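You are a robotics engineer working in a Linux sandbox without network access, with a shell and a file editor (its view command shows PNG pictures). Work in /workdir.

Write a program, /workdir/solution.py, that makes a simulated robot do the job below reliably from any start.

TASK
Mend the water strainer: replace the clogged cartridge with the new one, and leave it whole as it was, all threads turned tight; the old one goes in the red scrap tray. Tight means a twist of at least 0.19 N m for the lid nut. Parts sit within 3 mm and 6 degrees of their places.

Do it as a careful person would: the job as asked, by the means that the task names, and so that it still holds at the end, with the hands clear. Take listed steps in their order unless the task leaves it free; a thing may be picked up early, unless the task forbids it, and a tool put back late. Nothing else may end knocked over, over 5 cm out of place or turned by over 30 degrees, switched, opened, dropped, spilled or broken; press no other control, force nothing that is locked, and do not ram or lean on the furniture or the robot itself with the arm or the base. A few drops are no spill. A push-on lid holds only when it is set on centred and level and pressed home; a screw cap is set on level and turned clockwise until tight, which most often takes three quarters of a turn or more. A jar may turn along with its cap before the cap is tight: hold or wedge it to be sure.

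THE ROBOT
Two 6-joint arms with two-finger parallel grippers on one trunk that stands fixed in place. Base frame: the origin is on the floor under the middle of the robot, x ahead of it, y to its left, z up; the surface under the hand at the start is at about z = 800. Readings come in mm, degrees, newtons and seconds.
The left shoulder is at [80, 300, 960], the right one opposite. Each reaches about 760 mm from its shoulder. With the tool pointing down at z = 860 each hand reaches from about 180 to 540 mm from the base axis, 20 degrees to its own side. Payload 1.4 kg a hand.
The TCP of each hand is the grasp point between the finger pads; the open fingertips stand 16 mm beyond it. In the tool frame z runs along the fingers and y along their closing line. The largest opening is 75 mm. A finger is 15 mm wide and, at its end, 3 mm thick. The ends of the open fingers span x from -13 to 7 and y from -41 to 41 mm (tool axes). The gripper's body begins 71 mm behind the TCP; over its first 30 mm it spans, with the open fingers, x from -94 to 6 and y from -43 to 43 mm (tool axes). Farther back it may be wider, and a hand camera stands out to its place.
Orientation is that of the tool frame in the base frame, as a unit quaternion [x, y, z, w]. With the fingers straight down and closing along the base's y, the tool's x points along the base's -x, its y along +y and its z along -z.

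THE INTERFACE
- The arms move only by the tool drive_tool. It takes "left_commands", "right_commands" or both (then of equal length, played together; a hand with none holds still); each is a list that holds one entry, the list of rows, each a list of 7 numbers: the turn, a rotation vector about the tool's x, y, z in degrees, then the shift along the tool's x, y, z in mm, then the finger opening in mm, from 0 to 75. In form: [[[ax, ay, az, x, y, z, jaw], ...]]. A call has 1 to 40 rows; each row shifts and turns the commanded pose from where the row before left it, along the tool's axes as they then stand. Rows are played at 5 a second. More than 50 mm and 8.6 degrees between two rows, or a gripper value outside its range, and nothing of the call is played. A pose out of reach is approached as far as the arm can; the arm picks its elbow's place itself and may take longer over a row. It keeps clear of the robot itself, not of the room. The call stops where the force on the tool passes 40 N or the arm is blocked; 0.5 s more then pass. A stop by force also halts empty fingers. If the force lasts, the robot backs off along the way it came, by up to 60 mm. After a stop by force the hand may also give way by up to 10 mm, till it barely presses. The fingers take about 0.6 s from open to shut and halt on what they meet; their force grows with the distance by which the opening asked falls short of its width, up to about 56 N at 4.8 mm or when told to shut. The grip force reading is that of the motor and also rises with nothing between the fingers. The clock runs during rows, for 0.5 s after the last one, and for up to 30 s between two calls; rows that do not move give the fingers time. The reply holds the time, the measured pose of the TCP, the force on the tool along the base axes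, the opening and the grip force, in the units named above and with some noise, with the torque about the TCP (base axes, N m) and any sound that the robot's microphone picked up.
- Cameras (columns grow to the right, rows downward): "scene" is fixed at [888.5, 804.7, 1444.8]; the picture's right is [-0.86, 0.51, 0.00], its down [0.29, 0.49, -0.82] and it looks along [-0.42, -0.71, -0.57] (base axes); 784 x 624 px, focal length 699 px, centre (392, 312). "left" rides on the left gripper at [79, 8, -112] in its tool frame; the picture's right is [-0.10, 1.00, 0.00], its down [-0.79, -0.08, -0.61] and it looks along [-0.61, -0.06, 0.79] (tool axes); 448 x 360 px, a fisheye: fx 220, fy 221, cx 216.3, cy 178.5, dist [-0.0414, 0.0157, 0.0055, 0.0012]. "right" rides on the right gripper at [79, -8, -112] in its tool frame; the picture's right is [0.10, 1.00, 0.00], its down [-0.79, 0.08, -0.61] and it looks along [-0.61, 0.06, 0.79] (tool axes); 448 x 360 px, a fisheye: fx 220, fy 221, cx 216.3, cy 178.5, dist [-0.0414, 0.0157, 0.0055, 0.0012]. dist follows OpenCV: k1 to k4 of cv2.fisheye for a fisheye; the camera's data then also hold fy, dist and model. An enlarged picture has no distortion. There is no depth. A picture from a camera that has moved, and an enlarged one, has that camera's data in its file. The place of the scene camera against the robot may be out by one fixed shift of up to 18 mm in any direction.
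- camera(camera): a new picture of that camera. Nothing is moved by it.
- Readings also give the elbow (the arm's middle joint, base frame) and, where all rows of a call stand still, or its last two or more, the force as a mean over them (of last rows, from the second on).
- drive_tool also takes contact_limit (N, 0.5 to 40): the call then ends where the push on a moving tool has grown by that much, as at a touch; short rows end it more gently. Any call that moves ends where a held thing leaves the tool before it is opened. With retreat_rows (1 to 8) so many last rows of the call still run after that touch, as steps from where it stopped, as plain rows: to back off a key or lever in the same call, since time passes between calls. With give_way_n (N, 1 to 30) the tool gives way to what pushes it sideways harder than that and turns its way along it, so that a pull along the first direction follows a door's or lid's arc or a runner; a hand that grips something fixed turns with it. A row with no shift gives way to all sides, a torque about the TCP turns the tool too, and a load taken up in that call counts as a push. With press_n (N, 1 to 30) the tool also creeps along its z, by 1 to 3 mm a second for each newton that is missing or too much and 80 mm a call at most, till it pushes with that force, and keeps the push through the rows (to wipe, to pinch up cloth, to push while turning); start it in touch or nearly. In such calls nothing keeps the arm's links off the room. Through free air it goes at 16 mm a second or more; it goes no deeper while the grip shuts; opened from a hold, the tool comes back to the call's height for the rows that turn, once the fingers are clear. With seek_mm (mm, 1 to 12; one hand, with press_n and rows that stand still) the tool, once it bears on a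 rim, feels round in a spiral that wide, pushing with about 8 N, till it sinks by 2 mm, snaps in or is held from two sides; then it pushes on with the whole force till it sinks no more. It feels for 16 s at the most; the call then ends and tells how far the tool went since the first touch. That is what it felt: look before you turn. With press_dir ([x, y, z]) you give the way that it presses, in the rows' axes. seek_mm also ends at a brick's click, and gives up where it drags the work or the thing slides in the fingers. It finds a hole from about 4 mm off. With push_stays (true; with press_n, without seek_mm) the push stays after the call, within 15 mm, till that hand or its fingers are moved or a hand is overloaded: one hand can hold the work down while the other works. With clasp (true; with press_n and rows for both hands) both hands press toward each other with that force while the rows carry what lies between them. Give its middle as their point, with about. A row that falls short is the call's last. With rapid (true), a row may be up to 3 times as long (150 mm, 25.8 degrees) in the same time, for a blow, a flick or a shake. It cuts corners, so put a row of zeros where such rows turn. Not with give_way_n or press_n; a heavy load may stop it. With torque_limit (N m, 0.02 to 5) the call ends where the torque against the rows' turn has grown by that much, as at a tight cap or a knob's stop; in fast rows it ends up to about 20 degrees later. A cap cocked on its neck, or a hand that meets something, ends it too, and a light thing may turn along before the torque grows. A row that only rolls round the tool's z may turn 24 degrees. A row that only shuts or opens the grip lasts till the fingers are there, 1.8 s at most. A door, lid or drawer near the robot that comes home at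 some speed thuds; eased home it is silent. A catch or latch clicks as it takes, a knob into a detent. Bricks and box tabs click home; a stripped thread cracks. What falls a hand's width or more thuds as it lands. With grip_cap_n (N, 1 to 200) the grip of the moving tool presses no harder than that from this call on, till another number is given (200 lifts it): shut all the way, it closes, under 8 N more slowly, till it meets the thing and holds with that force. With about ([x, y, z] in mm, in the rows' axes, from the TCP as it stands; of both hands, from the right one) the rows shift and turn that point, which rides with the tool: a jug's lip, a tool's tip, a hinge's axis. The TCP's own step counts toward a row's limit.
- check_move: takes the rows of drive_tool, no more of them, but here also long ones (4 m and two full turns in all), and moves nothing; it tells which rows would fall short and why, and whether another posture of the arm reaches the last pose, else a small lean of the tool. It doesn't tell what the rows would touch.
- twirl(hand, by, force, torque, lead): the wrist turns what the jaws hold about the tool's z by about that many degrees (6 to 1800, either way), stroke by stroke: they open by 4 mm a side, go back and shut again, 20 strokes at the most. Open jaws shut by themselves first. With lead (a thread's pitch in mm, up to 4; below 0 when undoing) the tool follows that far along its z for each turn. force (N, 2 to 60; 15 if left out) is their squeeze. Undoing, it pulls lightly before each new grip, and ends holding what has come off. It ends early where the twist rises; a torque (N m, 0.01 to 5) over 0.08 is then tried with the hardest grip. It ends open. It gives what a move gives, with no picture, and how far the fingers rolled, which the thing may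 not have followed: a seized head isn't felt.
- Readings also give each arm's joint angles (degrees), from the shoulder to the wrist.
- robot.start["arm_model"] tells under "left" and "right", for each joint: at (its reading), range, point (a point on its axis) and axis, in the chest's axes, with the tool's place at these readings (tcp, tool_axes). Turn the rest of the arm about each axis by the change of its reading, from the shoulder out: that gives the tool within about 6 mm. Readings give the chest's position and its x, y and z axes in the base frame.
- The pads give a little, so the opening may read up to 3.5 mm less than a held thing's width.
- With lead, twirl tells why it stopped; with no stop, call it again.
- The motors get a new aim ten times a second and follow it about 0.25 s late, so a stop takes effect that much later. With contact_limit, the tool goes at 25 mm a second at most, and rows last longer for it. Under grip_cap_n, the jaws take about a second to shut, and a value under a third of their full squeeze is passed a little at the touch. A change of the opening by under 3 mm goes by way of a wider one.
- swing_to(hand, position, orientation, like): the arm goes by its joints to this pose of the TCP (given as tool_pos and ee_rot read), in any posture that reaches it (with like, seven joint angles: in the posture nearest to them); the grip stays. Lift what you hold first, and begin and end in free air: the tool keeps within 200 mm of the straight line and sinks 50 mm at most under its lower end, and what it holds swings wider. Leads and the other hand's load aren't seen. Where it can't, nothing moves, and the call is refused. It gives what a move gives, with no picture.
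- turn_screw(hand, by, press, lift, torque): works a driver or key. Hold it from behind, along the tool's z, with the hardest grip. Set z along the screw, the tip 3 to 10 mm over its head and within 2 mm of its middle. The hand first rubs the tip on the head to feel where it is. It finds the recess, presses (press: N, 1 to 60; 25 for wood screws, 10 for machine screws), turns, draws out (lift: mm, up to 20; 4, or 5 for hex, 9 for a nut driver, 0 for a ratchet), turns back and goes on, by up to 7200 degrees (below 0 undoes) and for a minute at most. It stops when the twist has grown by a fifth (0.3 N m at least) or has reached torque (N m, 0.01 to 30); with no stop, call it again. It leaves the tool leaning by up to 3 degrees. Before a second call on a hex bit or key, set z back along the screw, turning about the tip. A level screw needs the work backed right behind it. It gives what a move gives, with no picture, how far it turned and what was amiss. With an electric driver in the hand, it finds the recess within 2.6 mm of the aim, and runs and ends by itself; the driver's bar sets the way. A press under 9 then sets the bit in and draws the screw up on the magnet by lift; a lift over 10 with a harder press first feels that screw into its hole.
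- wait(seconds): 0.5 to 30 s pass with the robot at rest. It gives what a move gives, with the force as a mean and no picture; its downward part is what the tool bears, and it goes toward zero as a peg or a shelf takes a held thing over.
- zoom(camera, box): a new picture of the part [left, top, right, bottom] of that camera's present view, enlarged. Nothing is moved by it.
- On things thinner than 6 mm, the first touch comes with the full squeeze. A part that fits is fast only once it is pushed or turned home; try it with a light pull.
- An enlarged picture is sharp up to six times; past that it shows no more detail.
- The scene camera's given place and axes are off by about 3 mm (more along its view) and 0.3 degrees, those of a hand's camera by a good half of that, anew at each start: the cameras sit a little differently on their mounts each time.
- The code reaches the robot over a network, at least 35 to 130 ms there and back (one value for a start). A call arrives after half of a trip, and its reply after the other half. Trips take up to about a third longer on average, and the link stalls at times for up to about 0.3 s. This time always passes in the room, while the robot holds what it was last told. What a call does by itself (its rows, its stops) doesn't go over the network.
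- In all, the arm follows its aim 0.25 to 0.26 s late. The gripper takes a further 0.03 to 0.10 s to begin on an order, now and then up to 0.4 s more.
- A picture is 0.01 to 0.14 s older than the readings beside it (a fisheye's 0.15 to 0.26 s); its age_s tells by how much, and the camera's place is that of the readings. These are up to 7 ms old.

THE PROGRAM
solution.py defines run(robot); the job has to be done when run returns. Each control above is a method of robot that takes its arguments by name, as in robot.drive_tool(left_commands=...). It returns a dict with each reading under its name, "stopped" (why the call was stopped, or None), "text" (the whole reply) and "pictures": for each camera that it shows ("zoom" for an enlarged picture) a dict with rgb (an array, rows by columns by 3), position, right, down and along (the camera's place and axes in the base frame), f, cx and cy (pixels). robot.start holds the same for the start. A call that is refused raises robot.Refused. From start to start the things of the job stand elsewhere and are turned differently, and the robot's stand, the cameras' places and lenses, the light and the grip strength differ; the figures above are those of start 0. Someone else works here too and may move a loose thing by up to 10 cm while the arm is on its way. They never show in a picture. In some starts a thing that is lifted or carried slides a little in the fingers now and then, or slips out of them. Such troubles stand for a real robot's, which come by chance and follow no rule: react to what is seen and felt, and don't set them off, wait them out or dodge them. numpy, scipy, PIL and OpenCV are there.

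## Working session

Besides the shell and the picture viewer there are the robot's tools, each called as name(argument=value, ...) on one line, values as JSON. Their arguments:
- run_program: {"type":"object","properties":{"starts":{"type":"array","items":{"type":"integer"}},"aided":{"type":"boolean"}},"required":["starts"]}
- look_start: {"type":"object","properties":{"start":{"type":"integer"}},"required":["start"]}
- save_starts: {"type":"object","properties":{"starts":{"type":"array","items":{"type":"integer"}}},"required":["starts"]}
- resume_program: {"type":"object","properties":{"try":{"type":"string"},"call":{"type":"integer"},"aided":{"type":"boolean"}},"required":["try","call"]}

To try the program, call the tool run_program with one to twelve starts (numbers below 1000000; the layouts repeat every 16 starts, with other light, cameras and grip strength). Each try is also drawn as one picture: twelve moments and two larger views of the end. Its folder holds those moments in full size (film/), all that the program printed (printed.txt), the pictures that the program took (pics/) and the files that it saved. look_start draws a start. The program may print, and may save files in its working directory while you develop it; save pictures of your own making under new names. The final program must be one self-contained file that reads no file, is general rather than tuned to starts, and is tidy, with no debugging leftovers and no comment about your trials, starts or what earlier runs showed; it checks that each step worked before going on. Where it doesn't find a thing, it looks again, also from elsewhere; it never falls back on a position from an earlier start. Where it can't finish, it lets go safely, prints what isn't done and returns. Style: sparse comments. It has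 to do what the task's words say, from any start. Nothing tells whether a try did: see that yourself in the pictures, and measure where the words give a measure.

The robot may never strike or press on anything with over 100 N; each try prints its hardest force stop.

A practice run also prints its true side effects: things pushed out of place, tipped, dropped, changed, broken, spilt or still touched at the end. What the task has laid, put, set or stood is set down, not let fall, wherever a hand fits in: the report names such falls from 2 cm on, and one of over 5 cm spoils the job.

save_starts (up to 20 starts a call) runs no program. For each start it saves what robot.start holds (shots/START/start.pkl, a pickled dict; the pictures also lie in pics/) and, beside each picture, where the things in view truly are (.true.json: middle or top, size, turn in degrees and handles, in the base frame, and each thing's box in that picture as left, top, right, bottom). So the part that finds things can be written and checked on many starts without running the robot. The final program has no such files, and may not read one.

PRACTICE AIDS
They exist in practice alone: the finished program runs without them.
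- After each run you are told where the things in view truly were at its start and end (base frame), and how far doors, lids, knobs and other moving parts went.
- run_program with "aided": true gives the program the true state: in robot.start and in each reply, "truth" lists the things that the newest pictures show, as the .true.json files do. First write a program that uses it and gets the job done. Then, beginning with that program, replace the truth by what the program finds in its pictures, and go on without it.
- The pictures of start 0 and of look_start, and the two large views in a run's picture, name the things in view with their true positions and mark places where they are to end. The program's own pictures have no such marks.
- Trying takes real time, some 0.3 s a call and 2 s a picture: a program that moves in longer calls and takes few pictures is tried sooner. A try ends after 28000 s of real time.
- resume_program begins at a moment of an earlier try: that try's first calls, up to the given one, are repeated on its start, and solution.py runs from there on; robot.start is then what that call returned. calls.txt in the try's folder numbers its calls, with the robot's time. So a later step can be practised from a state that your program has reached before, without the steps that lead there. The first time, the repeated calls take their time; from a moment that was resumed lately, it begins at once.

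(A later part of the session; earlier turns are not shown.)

```bash
cd /workdir && cat src/d_job.py
```

```text
# ---------------------------------------------------------------- the job

LEAN = 10      # at this lean the wrist stands right over the pinch point
SWING = 95     # half a stroke on a nut, in degrees
THREAD = 1440  # degrees from home to free
TIGHT = .19    # N m
LEVEL = 888    # fingers and loads cross the bench above this height
STRAINER = (72, 28, 66)
PARK = {'right': hand_pose([245, -330, 995], 0, LEAN), 'left': hand_pose([235, 300, 1000], 0, LEAN)}
GATE = hand_pose([235, 80, 990], -20, LEAN)    # the left hand's way round the leaflet
LOOKOUTS = {'right': [([260, -110, 985], 10), ([270, -270, 985], 0), ([280, 20, 975], 30), ([370, -150, 960], 15)],
            'left': [([235, 80, 985], -20), ([260, -10, 975], -30), ([340, 60, 960], -10)]}
TIP, QUARTER = 38, 74    # a fallen part is gripped at this lean and turned by this much
TURNING_SIDE = upright([360, -350])    # the right half of the bench has the room for that
HULL = ([[x, y, z] for x, z in [(30, -70), (70, -84), (96, -99), (110, -117)] for y in range(-30, 31, 20)] +
        [[x, y, z] for x, z in [(-48, -40), (-70, -60), (-94, -71), (-94, -100), (-94, -130), (-94, -160)]
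         for y in range(-44, 45, 22)])
RETRY_OFFSETS = [(.4, 0), (1, 0), (-.8, 0), (2, 0), (.4, 1.4), (.4, -1.4), (-2, 0)]    # ahead of the hand, across


class Part:
    """A loose thing: half length, half width and height, how high and wide it is gripped, its seat's x and z."""

    def __init__(self, name, shape, guesses, size, pinch=0, width=0, seat=(0, 0), fitted=False, sag=0, tilts=(0,)):
        self.name, self.guesses, self.standing = name, guesses, (shape, size, pinch)
        self.width, self.seat, self.fitted, self.sag, self.tilts = width, seat, fitted, sag, tilts
        self.T, self.upset = None, False
        self.lay(0)

    def lay(self, tilt):
        """Takes the part to rest at this tilt; its pose T stays a level one, at the ground under its waist."""
        shape, size, pinch = self.standing
        R = rot([tilt, 0, 0])
        waist = R @ UP * min(pinch, 25)
        box = corners(pose(-waist, R), size)
        drop = -box[:, 2].min()
        self.tilt, self.stance = tilt, pose(UP * drop - waist, R)
        self.shape, self.size = posed(shape, self.stance), (*np.abs(box[:, :2]).max(0), np.ptp(box[:, 2]))
        self.pinch = max(9, drop) if tilt else pinch
        self.round = size[0] == size[1] and tilt % 180 == 0


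class Nut(Part):
    def __init__(self, x):
        super().__init__('a nut', nut_shape, nut_guesses, (13, 13, 16), 11, 23.5, (x, LID_TOP), True,
                         tilts=(0, 40, 90, 180))
        self.tight, self.turned = True, 0


class Job:
    def __init__(self, robot):
        self.right, self.left = self.arms = [Arm(robot, 'right'), Arm(robot, 'left')]
        self.arm, self.calibrated = None, set()
        self.strainer = Whereabouts(self.arms)
        self.bare = np.zeros(GRID.shape[:2], bool)
        self.nuts = [Nut(STUD_X), Nut(-STUD_X)]
        self.lid = Part('the lid', lid_shape, lid_guesses, (70, 26, 24), 18, 43.6, (0, BODY_TOP), True, .13)
        self.old = Part('the old cartridge', old_shape, cartridge_guesses(BROWN), (16, 16, 50), 45, 30.6,
                        (0, WELL_FLOOR), True, tilts=(0, 90))
        self.new = Part('the new cartridge', new_shape, cartridge_guesses(LIGHT), (16, 16, 50), 45, 30.4,
                        (0, WELL_FLOOR), tilts=(0, 90, 180))
        self.tray = Part('the tray', tray_shape, tray_guesses, (61, 60, 30))
        self.parts = [*self.nuts, self.lid, self.old, self.new, self.tray]
        self.held = self.grip = None

    def steps(self):
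        first, second = self.nuts
        return [('raise the hands', self.clear_start),
                ('find the parts', self.survey),
                ('take off the first nut', lambda: self.take_off_nut(first)),
                ('take off the second nut', lambda: self.take_off_nut(second)),
                ('take off the lid', self.take_off_lid),
                ('scrap the old cartridge', self.scrap_old),
                ('fit the new cartridge', self.fit_new),
                ('put the lid back', self.fit_lid),
                ('screw on the second nut', lambda: self.screw_on(second)),
                ('screw on the first nut', lambda: self.screw_on(first))]

    def on_strainer(self, x, z):
        return carry(self.strainer.T, [x, 0, z])

    def seat(self, part):
        return pose(self.on_strainer(*part.seat), self.strainer.T[:3, :3])

    def stations(self, part):
        """The lowest and the highest pose of the part on its way in and out of the strainer."""
        return [self.seat(part), raised(self.seat(part), 72 - part.seat[1])]

    @property
    def load(self):
        """The held part's pose."""
        return self.arm.frame @ self.grip

    # ------------------------------------------------------------ getting about

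    def clear_start(self):
        self.right.move(raised(self.right.T, max(0, 930 - self.right.pinch[2])), PARK['right'], step=30, still=0)
        left = self.left
        if left.pinch[2] < 970:
            heading, radius = left.heading(left.pinch), np.linalg.norm((left.pinch - left.shoulder)[:2])
            low, axis = raised(left.T, max(0, 915 - left.pinch[2])), left.shoulder * [1, 1, 0]
            last = -np.degrees(np.arcsin(min(1, (left.shoulder[1] - 100) / radius)))
            arc = [pose(axis + yawed(a - heading) @ (low[:3, 3] - axis), low[:3, :3])
                   for a in np.arange(heading, last, -4)]
            left.move(low, step=10)
            left.move(*arc, GATE, step=30, still=0)
        left.move(PARK['left'], step=30, still=0)

    def below_level(self, T):
        return LEVEL + (max(0, self.held.pinch - 12) if self.held else 0) - carry(T, PINCH)[2]

    def rise(self):
        lack = self.below_level(self.arm.T)
        if lack > 6:
            self.arm.move(self.arm.within_reach(raised(self.arm.T, lack + 3)), step=10, still=1)

    def travel(self, T, **options):
        """Goes up, across and down to the pose."""
        self.rise()
        arm, lack = self.arm, self.below_level(T)
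        above = arm.within_reach(raised(T, max(0, lack)))
        turn = arm.angle(T) - arm.angle(arm.T) + arm.heading(T[:3, 3]) - arm.heading(arm.pinch)
        if abs(turn) > 140 or tilt_of(inv(arm.T) @ T) > 45:
            ends = arm.pinch, carry(above, PINCH)
            arm.move(*[arm.within_reach(hand_pose(point, arm.heading(point), LEAN)) for point in ends], still=0)
        if lack > 6:
            arm.move(above, step=30, still=1, **options)
            arm.move(T, step=12)
        else:
            arm.move(above, step=30, **options)

    def stow(self):
        if self.arm:
            self.rise()
            self.arm.move(*[GATE] * (self.arm is self.left), PARK[self.arm.side], step=35, still=0)
            self.arm = None

    def use(self, arm):
        if arm is not self.arm:
            self.stow()
            self.arm = arm
            if arm is self.left:
                arm.move(GATE, step=35, still=0)
        if arm not in self.calibrated:
            self.seek_strainer(here=False)

    def apart(self, arm, points):
        """Whether the hand keeps clear of the other one, which is parked, at these points."""
        other = PARK['left' if arm is self.right else 'right']
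        return np.linalg.norm(np.asarray(points)[..., :2] - other[:2, 3], axis=-1) > 210

    def choose(self, part, poses, later=(), leans=(10, 15, 20, 25, 30, 35, 40)):
        """The arm and the least lean that reach the part in all these poses, and if possible in the later ones too."""
        def room(arm, lean, T):
            point = carry(T, [0, 0, part.pinch])
            yaw = arm.heading(point) if part.round else self.square_to(yaw_of(T), point, arm)
            return arm.room(arm.joints_for(hand_pose(point, yaw, lean))) if self.apart(arm, point) else -99
        for goals, enough in [([*poses, *later], 10), ([*poses, *later], 5), (poses, 10), (poses, 0)]:
            for lean in leans:
                rooms = {arm: min(room(arm, lean, T) for T in goals) for arm in self.arms}
                arm = max(rooms, key=lambda a: min(rooms[a], 15) + 3 * (a is self.arm and rooms[a] > enough))
                if rooms[arm] > enough:
                    log('choose', arm.side, lean, '%.1f' % rooms[arm], len(goals))  # DEV
                    return arm, lean
        raise Trouble('neither arm reaches the work')

    # ------------------------------------------------------------ looking

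    def look(self, points=None):
        view = self.arm.look(points)
        if self.held:
            for dz in (-2, 2):
                view.cover(corners(raised(self.load, dz), self.held.size, 1.5))
        return view

    def overviews(self, here=True, glance=True):
        """Whole pictures: from where the hand is, then from the lookouts."""
        for lookout in [None] * here + LOOKOUTS[self.arm.side]:
            if lookout:
                self.travel(hand_pose(*lookout, 20))
                if glance:
                    self.glance(24)
            view = self.look()
            if lookout and glance:
                self.bare |= bare_bench(view)
            shot('over', view)  # DEV
            yield view

    def strainer_shape(self):
        return strainer_shape(self.lid.fitted, [nut.seat[0] for nut in self.nuts if nut.tight],
                              [nut.seat[0] for nut in self.nuts if nut.fitted and not nut.tight])

    def seek_strainer(self, here=True):
        shape = self.strainer_shape()
        for overview in self.overviews(here, glance=False):
            for point in brass_patches(overview)[:3]:
                T = upright(point, self.strainer.x[2])
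                view = self.look(corners(T, (85, 85, 66)))
                fit = locate(view, shape, T, (40, 40, 25, 5, 5, 90), 44, range(-90, 90, 10), (-18, 0, 18), 4)
                fit = locate(view, shape, fit.T, (15, 15, 15, 4, 4, 5), 8, (-3, 0, 3))
                shot('seek', view, fit); log('seek %.2f' % fit.score, fit.T[:3, 3], '%.1f %.1f' % (yaw_of(fit.T), tilt_of(fit.T)), tr('body'))  # DEV
                if fit.score > .62:
                    fit.spread *= 6
                    self.strainer.update(self.arm, fit)
                    self.calibrated.add(self.arm)
                    return
        raise Trouble('the strainer is not to be seen')

    def glance(self, reach):
        """Brings the strainer's place up to date with a picture from the hand, and returns that if it shows it."""
        T = self.strainer.T
        view = self.look(corners(T, STRAINER, reach))
        spread = np.array([-1, 0, 1] if reach > 10 else [0])
        fit = locate(view, self.strainer_shape(), T, (15, 15, 15, 5, 5, 5), reach, 5 * spread, 10 * spread,
                     max(2.5, reach / 10))
        shot('s', view, fit); log('   sight %.2f' % fit.score, gap(T, fit.T), self.arm.mount, self.strainer.x)  # DEV
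        if fit.score > .62 and tilt_of(fit.T) < 6:
            self.strainer.update(self.arm, fit)
            return view

    def sight(self, reach=6):
        view = self.glance(reach) or self.glance(36)
        if not view:
            raise Trouble('the strainer is not where it was')
        return view

    def hover(self, target, **options):
        """Travels to a pose that is given against the strainer, and makes sure of it."""
        for _ in range(3):
            self.travel(target(), **options)
            self.sight(20)
            if np.linalg.norm(gap(self.arm.T, self.arm.within_reach(target()))[:3]) < 12:
                return
        raise Trouble('the hand does not get over the strainer')

    def seated(self, part, view=None, play=4):
        """Whether a picture shows the part at its seat, or at most `play` above it."""
        T = self.seat(part)
        view = view or self.look(corners(T, part.size, 20))
        if part in (self.old, self.new):
            colour = view.colour(carry(T, [[x, y, z] for x in (-8, 0, 8) for y in (-8, 0, 8) for z in (42, 49)]))
            shot('seated', view); log('   seated', part.name, colour * 10)  # DEV
            return colour[BROWN] > .3 if part is self.old else colour[BRASS] < .25
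        if part is self.lid:
            fit = locate(view, part.shape, T, [.7] * 6, 1, step=1)
        else:
            fit = locate(view, part.shape, raised(T, 2), (.7, .7, 4, 1, 1, 1), 1, lifts=(-2, 0, 2), step=1)
        shot('seated', view, fit); log('   seated', part.name, '%.2f' % fit.score, gap(T, fit.T), '%.0f' % getattr(part, 'turned', 0))  # DEV
        return fit.score > (.52 if part is self.lid else .42) and -5 < fit.T[2, 3] - T[2, 3] < play

    def examine(self, part, T, reach, tilts):
        """Fits the part, at the best of these tilts, to an enlarged picture of the place T."""
        perched = T[2, 3] > TABLE + 14 or tilt_of(T) > 8
        if not perched:
            T = raised(upright(T[:3, 3], yaw_of(T)), 2 * (part is self.new))
        view = self.look(corners(T, part.size, reach + 8 * (len(tilts) > 1)))
        slant = 8 if perched and part is self.lid else 1.5
        fits, kept = [], part.tilt
        for tilt in tilts:
            part.lay(tilt)
            turns = range(-48, 48, 6) if reach > 15 else (-5, 0, 5)
            if tilt and len(tilts) > 1:
                turns = range(-180, 180, 15)
            fit = locate(view, part.shape, T, (reach, reach, 4 + 3 * perched, slant, slant, .1 if part.round else 30), reach,
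                         (0,) if part.round else turns, (-8, 0, 8) if part.round else (0,), min(4, part.size[0] / 8))
            axis = carry(fit.T @ part.stance, [[0, 0, z] for z in range(30, 51, 4)])
            if part is self.new and view.colour(axis)[BROWN] > .2:
                fit.score = 0
            fit.tilt = tilt
            fits.append(fit)
        part.lay(kept)
        fit = max(fits, key=lambda fit: fit.score + .02 * (fit.tilt == kept))
        shot('ex', view, fit); log('   examine', part.name, fit.tilt, ' '.join('%.2f' % f.score for f in fits), gap(T, fit.T), fit.T[:3, 3], '%.0f' % yaw_of(fit.T), *[tr(part.name[-3:], 'nuts' * (part in self.nuts))] * (len(fits) > 1))  # DEV
        return fit

    def guesses(self, part, overview):
        """The likeliest places of the part in a whole picture: on the bench, and after a fall on the strainer."""
        yield from part.guesses(overview, part.T, 0)[:8 if part.upset else 4]
        if part.upset:
            for T in part.guesses(overview, part.T, LID_TOP if self.lid.fitted else BODY_TOP):
                if distance_from(self.strainer.T, STRAINER[:2], T[:2, 3]) < part.size[1]:
                    yield T

    def spot(self, part, overview):
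        others = [self.seat(nut) if nut.fitted else nut.T for nut in self.nuts if nut is not part]
        fits = []
        for T in self.guesses(part, overview):
            if all(S is None or np.linalg.norm(gap(T, S)[:2]) > 18 for S in others):
                fits.append(self.examine(part, T, 16, part.tilts if part.upset else (0,)))
< truncated lines 292-570 >
...    not (ahead and self.tipping(part, T, skyline) is None)):
                        log('spot', part.name, part.tilt, T[:2, 3], turn, ahead)  # DEV
                        return T

    def park(self):
        """Sets the held part down on a bare piece of bench."""
        arm, part = self.arm, self.held
        bare, T = self.bare.copy(), None
        for _ in range(4):
            spot = self.free_spot(part, arm, bare)
            if spot is None or T is not None and np.linalg.norm(gap(T, spot)[:2]) < 6:
                break
            T = upright(spot[:3, 3], arm.heading(spot[:3, 3])) if part.round else spot
            self.travel(self.carrying(T[:3, 3] + UP * (LEVEL - TABLE - 10), yaw_of(T)))
            view = self.look()
            shot('spot', view)  # DEV
            bare &= ~in_the_way(view, distance_from(T, part.size) < 25)
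        if T is None:
            list(self.overviews(here=False))
            raise Trouble('there is no room on the bench for ' + part.name)
        self.set_down(T[:3, 3], yaw_of(T))

    def line_up(self, yaw, mouth, offset):
        """Brings the held part over its seat, just above the height `mouth`; tells whether it got there."""
        arm, part = self.arm, self.held
        for k in range(12):
            self.sight()
            foot = self.load[:3, 3]
            above, arc = foot[2] - TABLE - mouth, arm.levers(foot)[:3, 1]
            error = (self.seat(part)[:2, 3] + yawed(yaw_of(arm.T) + 180)[:2, :2] @ offset - foot[:2] +
                     arc[:2] / arc[2] * (above + 1))
            if not part.round:
                error = np.r_[error, wrap(yaw() - yaw_of(self.load))]
            log('   servo', '%.1f' % above, error)  # DEV
            if np.linalg.norm(error) > 18:
                break
            if not 1.5 < above < 13:
                arm.dip(above - 7)
            elif np.linalg.norm(error) > .6 + .1 * k:
                arm.nudge(foot, error)
            else:
                return True
        return False

    def insert(self, yaw, mouth, seat):
        """Lowers the held part into the strainer, from the height `mouth` to the height `seat`."""
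        arm, part = self.arm, self.held
        x, touch = part.seat[0], 0

        def goal(z):
            return self.carrying(self.on_strainer(x, z), yaw())

        def height():
            return self.load[2, 3] - TABLE

        self.hover(lambda: goal(max(mouth + 20, 78)))
        for ahead, across in RETRY_OFFSETS:
            self.check_hold()
            arm.move(goal(mouth + 8), step=8)
            if self.line_up(yaw, mouth, (ahead - .85 * touch, across)):
                arm.dip(height() - max(seat, mouth - 9), 3)
                self.sight()
                log('dipped', '%.1f' % (height() - mouth), self.load[:3, 3] - self.on_strainer(x, 0), arm.force, tr(part.name[-3:], 'nuts'))  # DEV
                if height() > mouth - 4:
                    # The height of the touch shows how far the pictures are out along the line of sight.
                    touch = np.clip(height() - mouth, -3, 2)
                else:
                    if height() > seat + 2:
                        arm.move(goal(seat - 3), step=5)
                        self.sight()
                    log('lowered', '%.1f' % (height() - seat), self.load[:3, 3] - self.on_strainer(x, 0), arm.force)  # DEV
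                    if height() > seat + 2:
                        arm.dip(height() - seat + 4, 2)
                        self.sight()
                        log('pressed', '%.1f' % (height() - seat), self.load[:3, 3] - self.on_strainer(x, 0), arm.force)  # DEV
                    if height() < seat + 3:
                        part.fitted = True
                        self.release()
                        return self.rise()
            arm.move(goal(mouth + 20), step=6)
            self.sight()
        raise Trouble(part.name + ' does not go in')

    def missing(self, part):
        """Notes that the part is not at its seat after all."""
        part.fitted, part.upset, part.T = False, True, upright(self.seat(part)[:3, 3], self.strainer.x[2])
        return Trouble(part.name + ' is not in its place')

    # ------------------------------------------------------------ the nuts

    def on_nut(self, nut, angle, z=None):
        point = self.on_strainer(nut.seat[0], z or LID_TOP + 11.5 + np.clip(nut.turned, 0, THREAD) / 360)
        return hand_pose(point, self.arm.heading(point) + angle, LEAN)

    def hand_angle(self):
        return self.arm.angle(self.arm.T)

    def roll(self, nut, to, per=8, **options):
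        """Turns the hand about the stud to this angle from the arm's heading."""
        start = self.hand_angle()
        angles = np.linspace(start, to, int(abs(to - start) / per) + 2)[1:]
        self.arm.swivel([self.on_nut(nut, angle) for angle in angles], **options)

    def straddle(self, nut, start):
        """Puts the open fingers round a nut, after trying the stroke out above it."""
        self.use(self.choose(nut, self.stations(nut), leans=[LEAN])[0])
        arm, seen = self.arm, False
        self.hover(lambda: self.on_nut(nut, 0, 84), jaw=44)
        for angle in (-start, 0, start):
            self.roll(nut, angle, 16, rapid=True, still=4)
            seen |= self.seated(nut, self.sight(), 9)
        nut.tight = False
        if not seen:
            raise self.missing(nut)
        arm.move(arm.within_reach(self.on_nut(nut, start), 4), jaw=41, step=8)
        self.settle_on(lambda: self.on_nut(nut, start), self.sight)
        self.shut_on(nut)

    def regrip(self, nut, start):
        self.arm.rest(41)
        self.strainer.loosen(.3)
        self.roll(nut, start, 16, rapid=True, still=4)
        self.settle_on(lambda: self.on_nut(nut, start), self.sight, 2.2)
        self.shut_on(nut)

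    def stroke(self, nut, to, **options):
        start = self.hand_angle()
        try:
            self.roll(nut, to, learn=False, still=1, **options)
        finally:
            nut.turned += self.hand_angle() - start
        log('stroke %.0f' % nut.turned, self.arm.width, self.seat(nut)[:3, 3] - self.arm.pinch, self.arm.force, self.arm.torque * 100, nut_truth(self, nut))  # DEV
        if not self.holds(nut):
            raise Trouble('the fingers slipped off a nut')

    def unscrew(self, nut):
        self.straddle(nut, -SWING)
        arm = self.arm
        for _ in range(14):
            if nut.turned + 2 * SWING < THREAD + 40:
                self.stroke(nut, SWING)
            else:
                before, grip = arm.pinch[2], inv(arm.frame) @ raised(self.seat(nut), 3.6)
                self.stroke(nut, SWING, draw=20)
                log('drawn', arm.pinch[2] - before, arm.force)  # DEV
                if arm.pinch[2] < before + 14:
                    arm.dip(arm.pinch[2] - before - 26, 2)
                log('lift', arm.pinch[2] - before, arm.force)  # DEV
                if arm.pinch[2] > before + 7:
                    return self.take_up(nut, arm.frame @ grip)
            self.regrip(nut, -SWING)
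        raise Trouble('a nut does not come off')

    def screw_on(self, nut):
        if not nut.fitted:
            self.fetch(nut, self.stations(nut))
            nut.turned = THREAD
            self.insert(lambda: self.arm.heading(self.seat(nut)[:3, 3]), STUD_TOP, LID_TOP + 4)
        self.straddle(nut, SWING)
        idle = [.06]
        while nut.turned > 45:
            if self.hand_angle() < 0:
                self.regrip(nut, SWING)
            to = max(-SWING, self.hand_angle() - nut.turned + 35)
            try:
                self.stroke(nut, to, press=4 * (nut.turned > THREAD - 500), torque_limit=.3)
            except Trouble:
                nut.turned = 0
                raise
            idle.append(self.arm.torque[2])
        self.tighten(nut, np.median(idle))

    def tighten(self, nut, idle):
        """Turns on in small steps till the twist is well over what the task asks."""
        arm, angle, firm = self.arm, self.hand_angle(), 0
        for _ in range(150):
            twist = arm.torque[2] - idle
            firm = firm + 1 if twist > TIGHT + .05 else 0
            if firm > 5 or firm > 1 and twist > TIGHT + .14:
                break
            if angle < -SWING:
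                self.regrip(nut, SWING)
                angle = self.hand_angle()
            angle -= np.clip((TIGHT + .16 - twist) / .03, 2.5, 12)
            self.stroke(nut, angle)
        else:
            raise Trouble('a nut does not come tight')
        arm.rest(44, 2)
        nut.turned = 0
        self.rise()
        for angle in (self.hand_angle(), 0, 45):
            self.roll(nut, angle, 16, rapid=True, still=3)
            if self.seated(nut, self.sight(), 2.5):
                nut.tight = True
                return
        raise Trouble('a nut is not down on the lid')

    # ------------------------------------------------------------ the other steps

    def survey(self):
        self.use(self.right)
        self.hover(lambda: hand_pose(self.on_strainer(0, 130), self.arm.heading(self.on_strainer(0, 0)), LEAN))
        self.bare |= bare_bench(self.look())
        for k, overview in enumerate(self.overviews(here=False)):
            unseen = [part for part in (self.tray, self.new) if part.T is None and not self.spot(part, overview)]
            if k >= 2 and not unseen:
                break
        for part in unseen:
            self.use(self.left)
            self.find(part)
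        log('survey', self.tray.T[:3, 3], self.new.T[:3, 3], self.strainer.x, tr('tray', 'new c', 'body'))  # DEV
        # Room is kept for the lid before the nuts are put down.
        self.lid.T = self.free_spot(self.lid, self.choose(self.lid, self.stations(self.lid))[0], self.bare)

    def take_off_nut(self, nut):
        if nut.fitted:
            self.unscrew(nut)
        if self.held:
            self.park()
        self.find(nut)

    def take_off_lid(self):
        if self.lid.fitted:
            self.lift_out(self.lid, 66)
        if self.held:
            self.park()
        self.find(self.lid)

    def over_tray(self, height):
        return self.tray.T[:3, 3] * [1, 1, 0] + [0, -12, TABLE + height]

    def scrapped(self):
        """Whether the old cartridge is seen in the tray."""
        view = self.look()
        layers, shown = view.plan(18)
        area = (layers[BROWN][shown & (distance_from(self.tray.T, (45, 45)) == 0)] > .25).sum() * CELL ** 2
        shot('tray', view); log('scrapped', area, tr('clog', 'tray'))  # DEV
        return area > 500

    def scrap_old(self):
        later = [pose(self.over_tray(z)) for z in (3, 55)]
        if self.old.fitted:
            self.lift_out(self.old, 54, later)
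        elif not self.held:
            self.use(self.choose(self.old, later)[0])
            self.travel(hand_pose(self.over_tray(110), self.arm.heading(self.over_tray(0)) / 2, LEAN))
            self.find(self.tray)
            if self.scrapped():
                return
            self.fetch(self.old, later)
        for _ in range(4):
            yaw = self.arm.heading(self.over_tray(0)) / 2 + yaw_of(self.load) - yaw_of(self.arm.T) - 180
            self.travel(self.carrying(self.over_tray(76), yaw))
            if self.find(self.tray):
                self.set_down(self.over_tray(3), yaw)
                if self.scrapped():
                    return
                break
        raise Trouble('the old cartridge is not in the tray')

    def fit_new(self):
        if not self.new.fitted:
            self.fetch(self.new, self.stations(self.new))
            self.insert(lambda: self.arm.heading(self.on_strainer(0, 0)), BODY_TOP, WELL_FLOOR)
        if not self.seated(self.new, self.sight()):
            raise self.missing(self.new)
        log(tr('new c', 'body'))  # DEV

    def fit_lid(self):
        if not self.lid.fitted:
            self.fetch(self.lid, self.stations(self.lid))
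            middle = self.on_strainer(0, 0)
            roll = self.arm.angle(self.carrying(middle, self.strainer.x[2]))
            self.insert(lambda: self.strainer.x[2] + 180 * (abs(roll) > 110), STUD_TOP, BODY_TOP)
        if not self.seated(self.lid, self.sight()):
            raise Trouble('the lid is not down on the strainer')
        log(tr('r lid', 'body'))  # DEV

    # ------------------------------------------------------------ trouble

    def come_free(self):
        """Takes stock of the fingers after a trouble and lifts the hand; returns a part that has slipped out."""
        lost = self.held if self.held and not self.holds(self.held) else None
        if lost:
            lost.T, lost.upset = upright(self.load[:3, 3], yaw_of(self.load)), True
            lost.lay(0)
            self.held, self.arm.sag = None, 0
            log('LOST', lost.name, self.load[:3, 3], tr(lost.name[-3:], 'nuts'))  # DEV
        if self.arm:
            if not self.held:
                self.arm.rest(max(self.arm.width, 44), 2)
            self.rise()
        for arm in self.arms:
            if not arm.in_step:
                arm.resync()
        return lost

    def recover(self, afresh):
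        """Gets ready for another try; `afresh` also gives up the present grip."""
        lost = self.come_free()
        if lost and np.linalg.norm(gap(lost.T, self.seat(lost))[:2]) < 20 and self.seated(lost, play=6):
            lost.T, lost.fitted = None, True
        if self.arm:
            self.seek_strainer()
        if afresh and self.held:
            self.park()

    def attempt(self, step, tries=7):
        """Does a step, trying again after trouble; returns the last trouble if it cannot be done."""
        for k in range(tries):
            try:
                if k:
                    self.recover(k in (3, 5))
                return step()
            except Exception as error:
                log('TROUBLE', repr(error), tb())  # DEV
                trouble = error
        return trouble

    def leave(self):
        """Puts down what is still held and takes the hand away."""
        for k in range(4):
            try:
                self.come_free()
                if self.held and k < 2:
                    self.park()
                elif self.held:
                    self.arm.dip(self.load[2, 3] - TABLE, 1)
                    self.release()
                return self.stow()
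            except Exception as error:
                print('While clearing away:', error)


def run(robot):
    robot = Spy(robot)  # DEV
    job = Job(robot)
    steps = job.steps()
    steps = dev_steps(job, steps)  # DEV
    for k, (name, step) in enumerate(steps):
        log('=====', name)  # DEV
        trouble = job.attempt(step)
        if trouble:
            print('Stopped: %s. Not done: %s.' % (trouble, ', '.join(name for name, _ in steps[k:])))
            break
    else:
        print('The strainer is mended.')
    job.leave()
    log('end', tr('nuts', 'r lid', 'body', 'cartridge'))  # DEV
```

```bash
cd /workdir && sed -n 285,575p src/d_job.py
```

```text
    def spot(self, part, overview):
        others = [self.seat(nut) if nut.fitted else nut.T for nut in self.nuts if nut is not part]
        fits = []
        for T in self.guesses(part, overview):
            if all(S is None or np.linalg.norm(gap(T, S)[:2]) > 18 for S in others):
                fits.append(self.examine(part, T, 16, part.tilts if part.upset else (0,)))
                if fits[-1].score > .62:
                    break
        best = max(fits, key=lambda fit: fit.score, default=None)
        if best and best.score > .52:
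            part.T = best.T
            part.lay(best.tilt)
            return True
        return False

    def find(self, part):
        """Looks where the part was, then all round; tells whether it still lay as it had."""
        if part.T is not None:
            fit = self.examine(part, part.T, 14, part.tilts if part.upset else (0,))
            if fit.score > .5:
                same = fit.tilt == part.tilt and (not fit.tilt or part.round or abs(gap(part.T, fit.T)[5]) < 30)
                part.T = fit.T
                part.lay(fit.tilt)
                return same
        for arm in [self.arm] + [a for a in self.arms if a is not self.arm and not self.held]:
            self.use(arm)
            if any(self.spot(part, overview) for overview in self.overviews()):
                log('FOUND', part.name, part.tilt, part.T[:3, 3], '%.0f' % yaw_of(part.T), tr(part.name[-3:], 'nuts'))  # DEV
                return False
        part.upset = True
        raise Trouble(part.name + ' is not to be seen')

    def holds(self, part):
        return abs(self.arm.width - part.width) < 4

    def check_hold(self):
        """Measures how the part lies in the fingers."""
        arm, part = self.arm, self.held
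        if not self.holds(part):
            raise Trouble(part.name + ' is not in the fingers')
        view = arm.look(corners(self.load, part.size, 10))
        fits = []
        for tilt, reach in [(0, 6), (0, 10), (-12, 8), (12, 8)]:
            T = arm.frame @ pose(PINCH, rot([0, tilt, 0])) @ pose(-PINCH) @ self.grip
            sigma = reach / 2 * np.array([1, 1, 1, 1, 1, .03 if part.round else 1])
            fits.append(locate(view, part.shape, T, sigma, reach, lifts=reach * np.array([-.7, 0, .7]), step=1.5))
            if fits[-1].score > .62:
                break
        fit = max(fits, key=lambda fit: fit.score - .08 * (fit is not fits[0]))
        shot('held', view, fit); log('   held', part.name, '%.2f' % fit.score, gap(self.load, fit.T), 'tilt %.1f' % tilt_of(fit.T), arm.width, len(fits))  # DEV
        if fit.score > .5:
            self.grip = inv(arm.frame) @ fit.T

    # ------------------------------------------------------------ picking up

    def things(self, part):
        """The pose and size of all that the job has on the bench, but for this part."""
        return [(self.strainer.T, (100, 26, 66))] + [(p.T, p.size) for p in self.parts if p is not part and p.T is not None]

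    def clearance(self, part, points):
        """How far points on the bench lie from the other things; tall ones count as wider."""
        return np.min([distance_from(T, size, points) - .3 * max(0, size[2] - 16) for T, size in self.things(part)], 0)

    def square_to(self, yaw, point, arm):
        """The hand heading at the point that closes the fingers along a thing with this heading."""
        return arm.heading(point) + wrap(yaw + 90 - arm.heading(point), 180)

    def lid_twist(self, arm):
        """The hand's heading against the lid's when the lid is gripped on the strainer."""
        return self.square_to(self.strainer.x[2], self.on_strainer(0, 0), arm) - self.strainer.x[2]

    def facing(self, part, lean):
        """The hand heading for picking the part off the bench."""
        arm, point = self.arm, carry(part.T, [0, 0, part.pinch])
        heading = arm.heading(point)

        def reaches(yaw):
            return arm.room(arm.joints_for(hand_pose(point, yaw, lean))) > 10

        if part is self.lid and reaches(yaw_of(part.T) + self.lid_twist(arm)):
            return yaw_of(part.T) + self.lid_twist(arm)
        if not part.round:
            return self.square_to(yaw_of(part.T), point, arm)

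        def worth(yaw):
            fingers = point[:2] + np.outer((-1, 1), yawed(yaw)[:2, 1]) * (part.width / 2 + 18)
            return min(self.clearance(part, fingers).min(), 12) - .02 * abs(yaw - heading) + 30 * reaches(yaw)
        return max(heading + np.arange(-90, 91, 15), key=worth)

    def settle_on(self, target, look, tolerance=1.6):
        """Brings the open fingers to the target, by looking and correcting."""
        arm = self.arm

        def error():
            return carry(target(), PINCH) - arm.pinch

        for k in range(9):
            look()
            log('   settle', error())  # DEV
            if np.abs(error()).max() > 14:
                break
            grace = min(.3 * k, 1.5)
            level = abs(error()[2]) < 2.6 + grace
            if level and np.linalg.norm(error()[:2]) < tolerance + grace:
                return
            if k == 5 or k == 2 and not level:
                arm.move(arm.within_reach(raised(target(), 16), 4), step=8, still=1)
                arm.move(arm.within_reach(target(), 4), step=8)
                continue
            if not level:
                arm.dip(-error()[2])
            if np.linalg.norm(error()[:2]) > tolerance:
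                arm.nudge(arm.pinch, error()[:2])
        raise Trouble('the fingers do not get round the part')

    def take_up(self, part, T):
        """Notes that the part, whose pose is T, now rides with the hand."""
        if part.round:
            T = pose(T[:3, 3], yawed(yaw_of(self.arm.T) + 180))
        self.held, self.grip, self.arm.sag = part, inv(self.arm.frame) @ T, part.sag
        part.T, part.fitted, part.upset = None, False, part.tilt != 0

    def shut_on(self, part):
        self.arm.rest(0, 2)
        log('grasp', part.name, self.arm.width, self.arm.force)  # DEV
        if not self.holds(part):
            raise Trouble('the fingers missed ' + part.name)

    def skyline(self, part):
        """The height that the hand has to keep over each cell of the bench."""
        tops = np.where(self.bare, 0, 25)
        tops[:near_edge(self.bare) + 6] = 0
        tops[(GRID[..., 0] > 485) | (GRID[..., 1] > self.tray.T[1, 3] + 60)] = 300
        for T, size in self.things(part):
            tops = np.maximum(tops, size[2] * (distance_from(T, size) == 0))
        return TABLE + 10 + cv2.dilate(np.float32(tops), np.ones((9, 9)))

    def can_lean(self, T, skyline):
        """Whether the arm reaches this pose with the whole hand clear of the things on the bench."""
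        hull = carry(T, HULL)
        cells = np.clip((hull[:, :2] - GRID[0, 0]) / CELL, 0, np.array(skyline.shape) - 1).astype(int)
        return ((hull[:, 2] > skyline[tuple(cells.T)]).all() and
                all(self.arm.room(self.arm.joints_for(raised(T, dz))) > 13 for dz in (0, 75)))

    def tipping(self, part, T, skyline):
        """The hand heading from which a fallen part at T can be gripped for a quarter turn, or None."""
        point = carry(T, [0, 0, part.pinch])
        yaws = self.arm.heading(point) + np.array([0, 25, -25, 50, -50]) if part.round else [yaw_of(T) + 90]
        return next((yaw for yaw in yaws if self.can_lean(hand_pose(point, yaw, TIP), skyline)), None)

    def pick(self, part, later):
        """Picks the part up as it lies, if possible with an arm that also reaches its later poses."""
        def target(height):
            if part.round:
                return hand_pose(carry(part.T, [0, 0, height]), yaw, lean)
            return part.T @ hand_pose([0, 0, height], twist, lean)

        def look():
            fit = self.examine(part, part.T, 10, [part.tilt])
            if fit.score < .45:
                raise Trouble(part.name + ' is not where it was')
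            part.T = fit.T

        if part.T is None:
            self.find(part)
        for _ in range(6):
            fallen = part.tilt and part is not self.old
            arm, lean = self.choose(part, [part.T, raised(part.T, 30)], [TURNING_SIDE] if fallen else later)
            self.use(arm)
            yaw = None
            if fallen and part.T[2, 3] < TABLE + 14:
                yaw = self.tipping(part, part.T, self.skyline(part))
            yaw, lean = (self.facing(part, lean), lean) if yaw is None else (yaw, TIP)
            twist = yaw - yaw_of(part.T)
            log('pick', part.name, part.tilt, lean, '%.0f' % wrap(yaw - arm.heading(part.T[:3, 3])))  # DEV
            self.travel(target(max(LEVEL - part.T[2, 3], part.size[2] + 30)), jaw=part.width + 26)
            if self.find(part):
                arm.move(arm.within_reach(target(part.size[2] + 20), 2), step=12)
                if self.find(part):
                    break
        else:
            raise Trouble(part.name + ' is not where it was')
        arm.move(target(part.pinch + 1), step=8)
        self.settle_on(lambda: target(part.pinch), look)
        self.shut_on(part)
        T = part.T if tilt_of(part.T) > 5 else pose(part.T[:3, 3], yawed(yaw_of(part.T)))
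        if lean == TIP:
            T = pose(T[:3, 3], yawed(yaw - 90 if part.round else yaw_of(T))) @ part.stance
            part.lay(max(5, part.tilt - QUARTER))
            T = T @ inv(part.stance)
        self.take_up(part, T)
        self.rise()

    def fetch(self, part, later):
        """Picks the part up; one that has fallen over is first stood up again, a quarter turn at a time."""
        for _ in range(8):
            if not self.held:
                self.pick(part, later)
            if not part.tilt or part is self.old:
                return
            self.park()
            self.find(part)
        raise Trouble(part.name + ' cannot be stood up')

    def lift_out(self, part, jaw, later=()):
        """Draws the lid or the old cartridge straight up out of its seat."""
        def target(height):
            point = self.on_strainer(0, part.seat[1] + part.pinch + height)
            yaw = arm.heading(point) if part.round else self.square_to(self.strainer.x[2], point, arm)
            return hand_pose(point, yaw, lean)

        arm, lean = self.choose(part, self.stations(part), later)
        self.use(arm)
        self.hover(lambda: target(32), jaw=jaw)
        arm.move(target(1), step=8)
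        self.settle_on(lambda: target(0), self.sight)
        self.shut_on(part)
        self.take_up(part, self.seat(part))
        for height in (9, 25, 47) if part.round else (38,):
            arm.move(target(height), step=6)
            log('pull', arm.pinch - self.on_strainer(0, 0), arm.force, tr('clog', 'body'))  # DEV
        self.sight()
        self.check_hold()

    # ------------------------------------------------------------ putting down

    def carrying(self, point, yaw):
        """The hand pose that stands the held part upright at this point."""
        return pose(point, yawed(yaw)) @ inv(pose(self.arm.mount) @ self.grip)

    def release(self):
        part, self.held, self.arm.sag = self.held, None, 0
        self.arm.rest(rows=2)
        self.arm.rest(part.width + 18, 2)

    def set_down(self, point, yaw):
        arm, part = self.arm, self.held
        self.check_hold()
        arm.move(self.carrying(point, yaw), step=8)
        if self.load[2, 3] > point[2] + 2.5:
            arm.dip(self.load[2, 3] - point[2] + 1, 3)
        log('set', self.load[:3, 3], point, arm.force)  # DEV
        if self.load[2, 3] > point[2] + 7:
            self.bare &= distance_from(self.load, part.size) > 0
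            raise Trouble('something is in the way of ' + part.name)
        part.T = upright(self.load[:3, 3], yaw)
        self.release()
        self.rise()
        arm.rest(rows=2)

    def free_spot(self, part, arm, bare):
        """The pose on bare bench, within the arm's reach, that leaves most room round the part; None if too little."""
        bench = bare & (np.arange(len(bare)) >= near_edge(bare))[:, None]
        clear = np.minimum(cv2.distanceTransform(bench.astype(np.uint8), cv2.DIST_L2, 5) * CELL, self.clearance(part, GRID))
        radius = np.linalg.norm(GRID - arm.shoulder[:2], axis=-1)
        allowed = (np.abs(radius - 350) < 120) & (GRID[..., 1] < self.tray.T[1, 3] - 25) & self.apart(arm, GRID)
        if part.tilt:
            return self.turning_spot(part, np.where(allowed & (GRID[..., 0] < 490), clear, 0))
        allowed &= np.abs(GRID[..., 0] - 335) < 120
        way = np.linalg.norm(GRID - self.seat(part)[:2, 3], axis=-1)
        bearing = np.degrees(np.arctan2(*(GRID - arm.shoulder[:2]).T[::-1])).T
        best = []
        for turn in (0,) if part.round else range(-80, 81, 20):
            yaw = self.strainer.x[2] + turn
            along = (part.size[0] - part.size[1]) / CELL * yawed(yaw)[:2, 0]
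            room = np.min([np.roll(clear, np.int32(along * k), (0, 1)) for k in np.linspace(-1, 1, 5)], 0)
            handy = part.round or np.abs(wrap(yaw + self.lid_twist(arm) - bearing)) < 85
            worth = np.where(allowed & handy, np.minimum(room, part.size[1] + 30) - .04 * way - .03 * abs(turn), -99)
            cell = np.unravel_index(worth.argmax(), worth.shape)
            best.append((worth[cell], room[cell], upright(GRID[cell], yaw)))
        worth, room, T = max(best, key=lambda b: b[0])
        log('spot', part.name, T[:2, 3], '%.0f %.0f' % (yaw_of(T), room)); barepic(self, bare, T, part)  # DEV
        return T if worth > -99 and room > part.size[1] + 6 else None

    def turning_spot(self, part, clear):
        """A pose at which the hand can lay a fallen part down, and if possible grip it for its next quarter turn."""
        points, clear, skyline = GRID[::5, ::5].reshape(-1, 2), clear[::5, ::5].ravel(), self.skyline(part)
        worth = np.minimum(clear, 55) - .04 * np.linalg.norm(points - self.on_strainer(0, 0)[:2], axis=1)
        points = [points[k] for k in np.argsort(-worth) if clear[k] > part.size[1] + 12]
        for ahead in (part.tilt > 20, False):
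            for turn in sorted(range(-180, 180, 10), key=abs):
                for point in points[::1 + len(points) // 80]:
                    T = upright(point, self.arm.heading(point) - 90 + turn)
                    if (self.can_lean(self.carrying(T[:3, 3], yaw_of(T)), skyline) and
                            not (ahead and self.tipping(part, T, skyline) is None)):
                        log('spot', part.name, part.tilt, T[:2, 3], turn, ahead)  # DEV
                        return T

    def park(self):
        """Sets the held part down on a bare piece of bench."""
```

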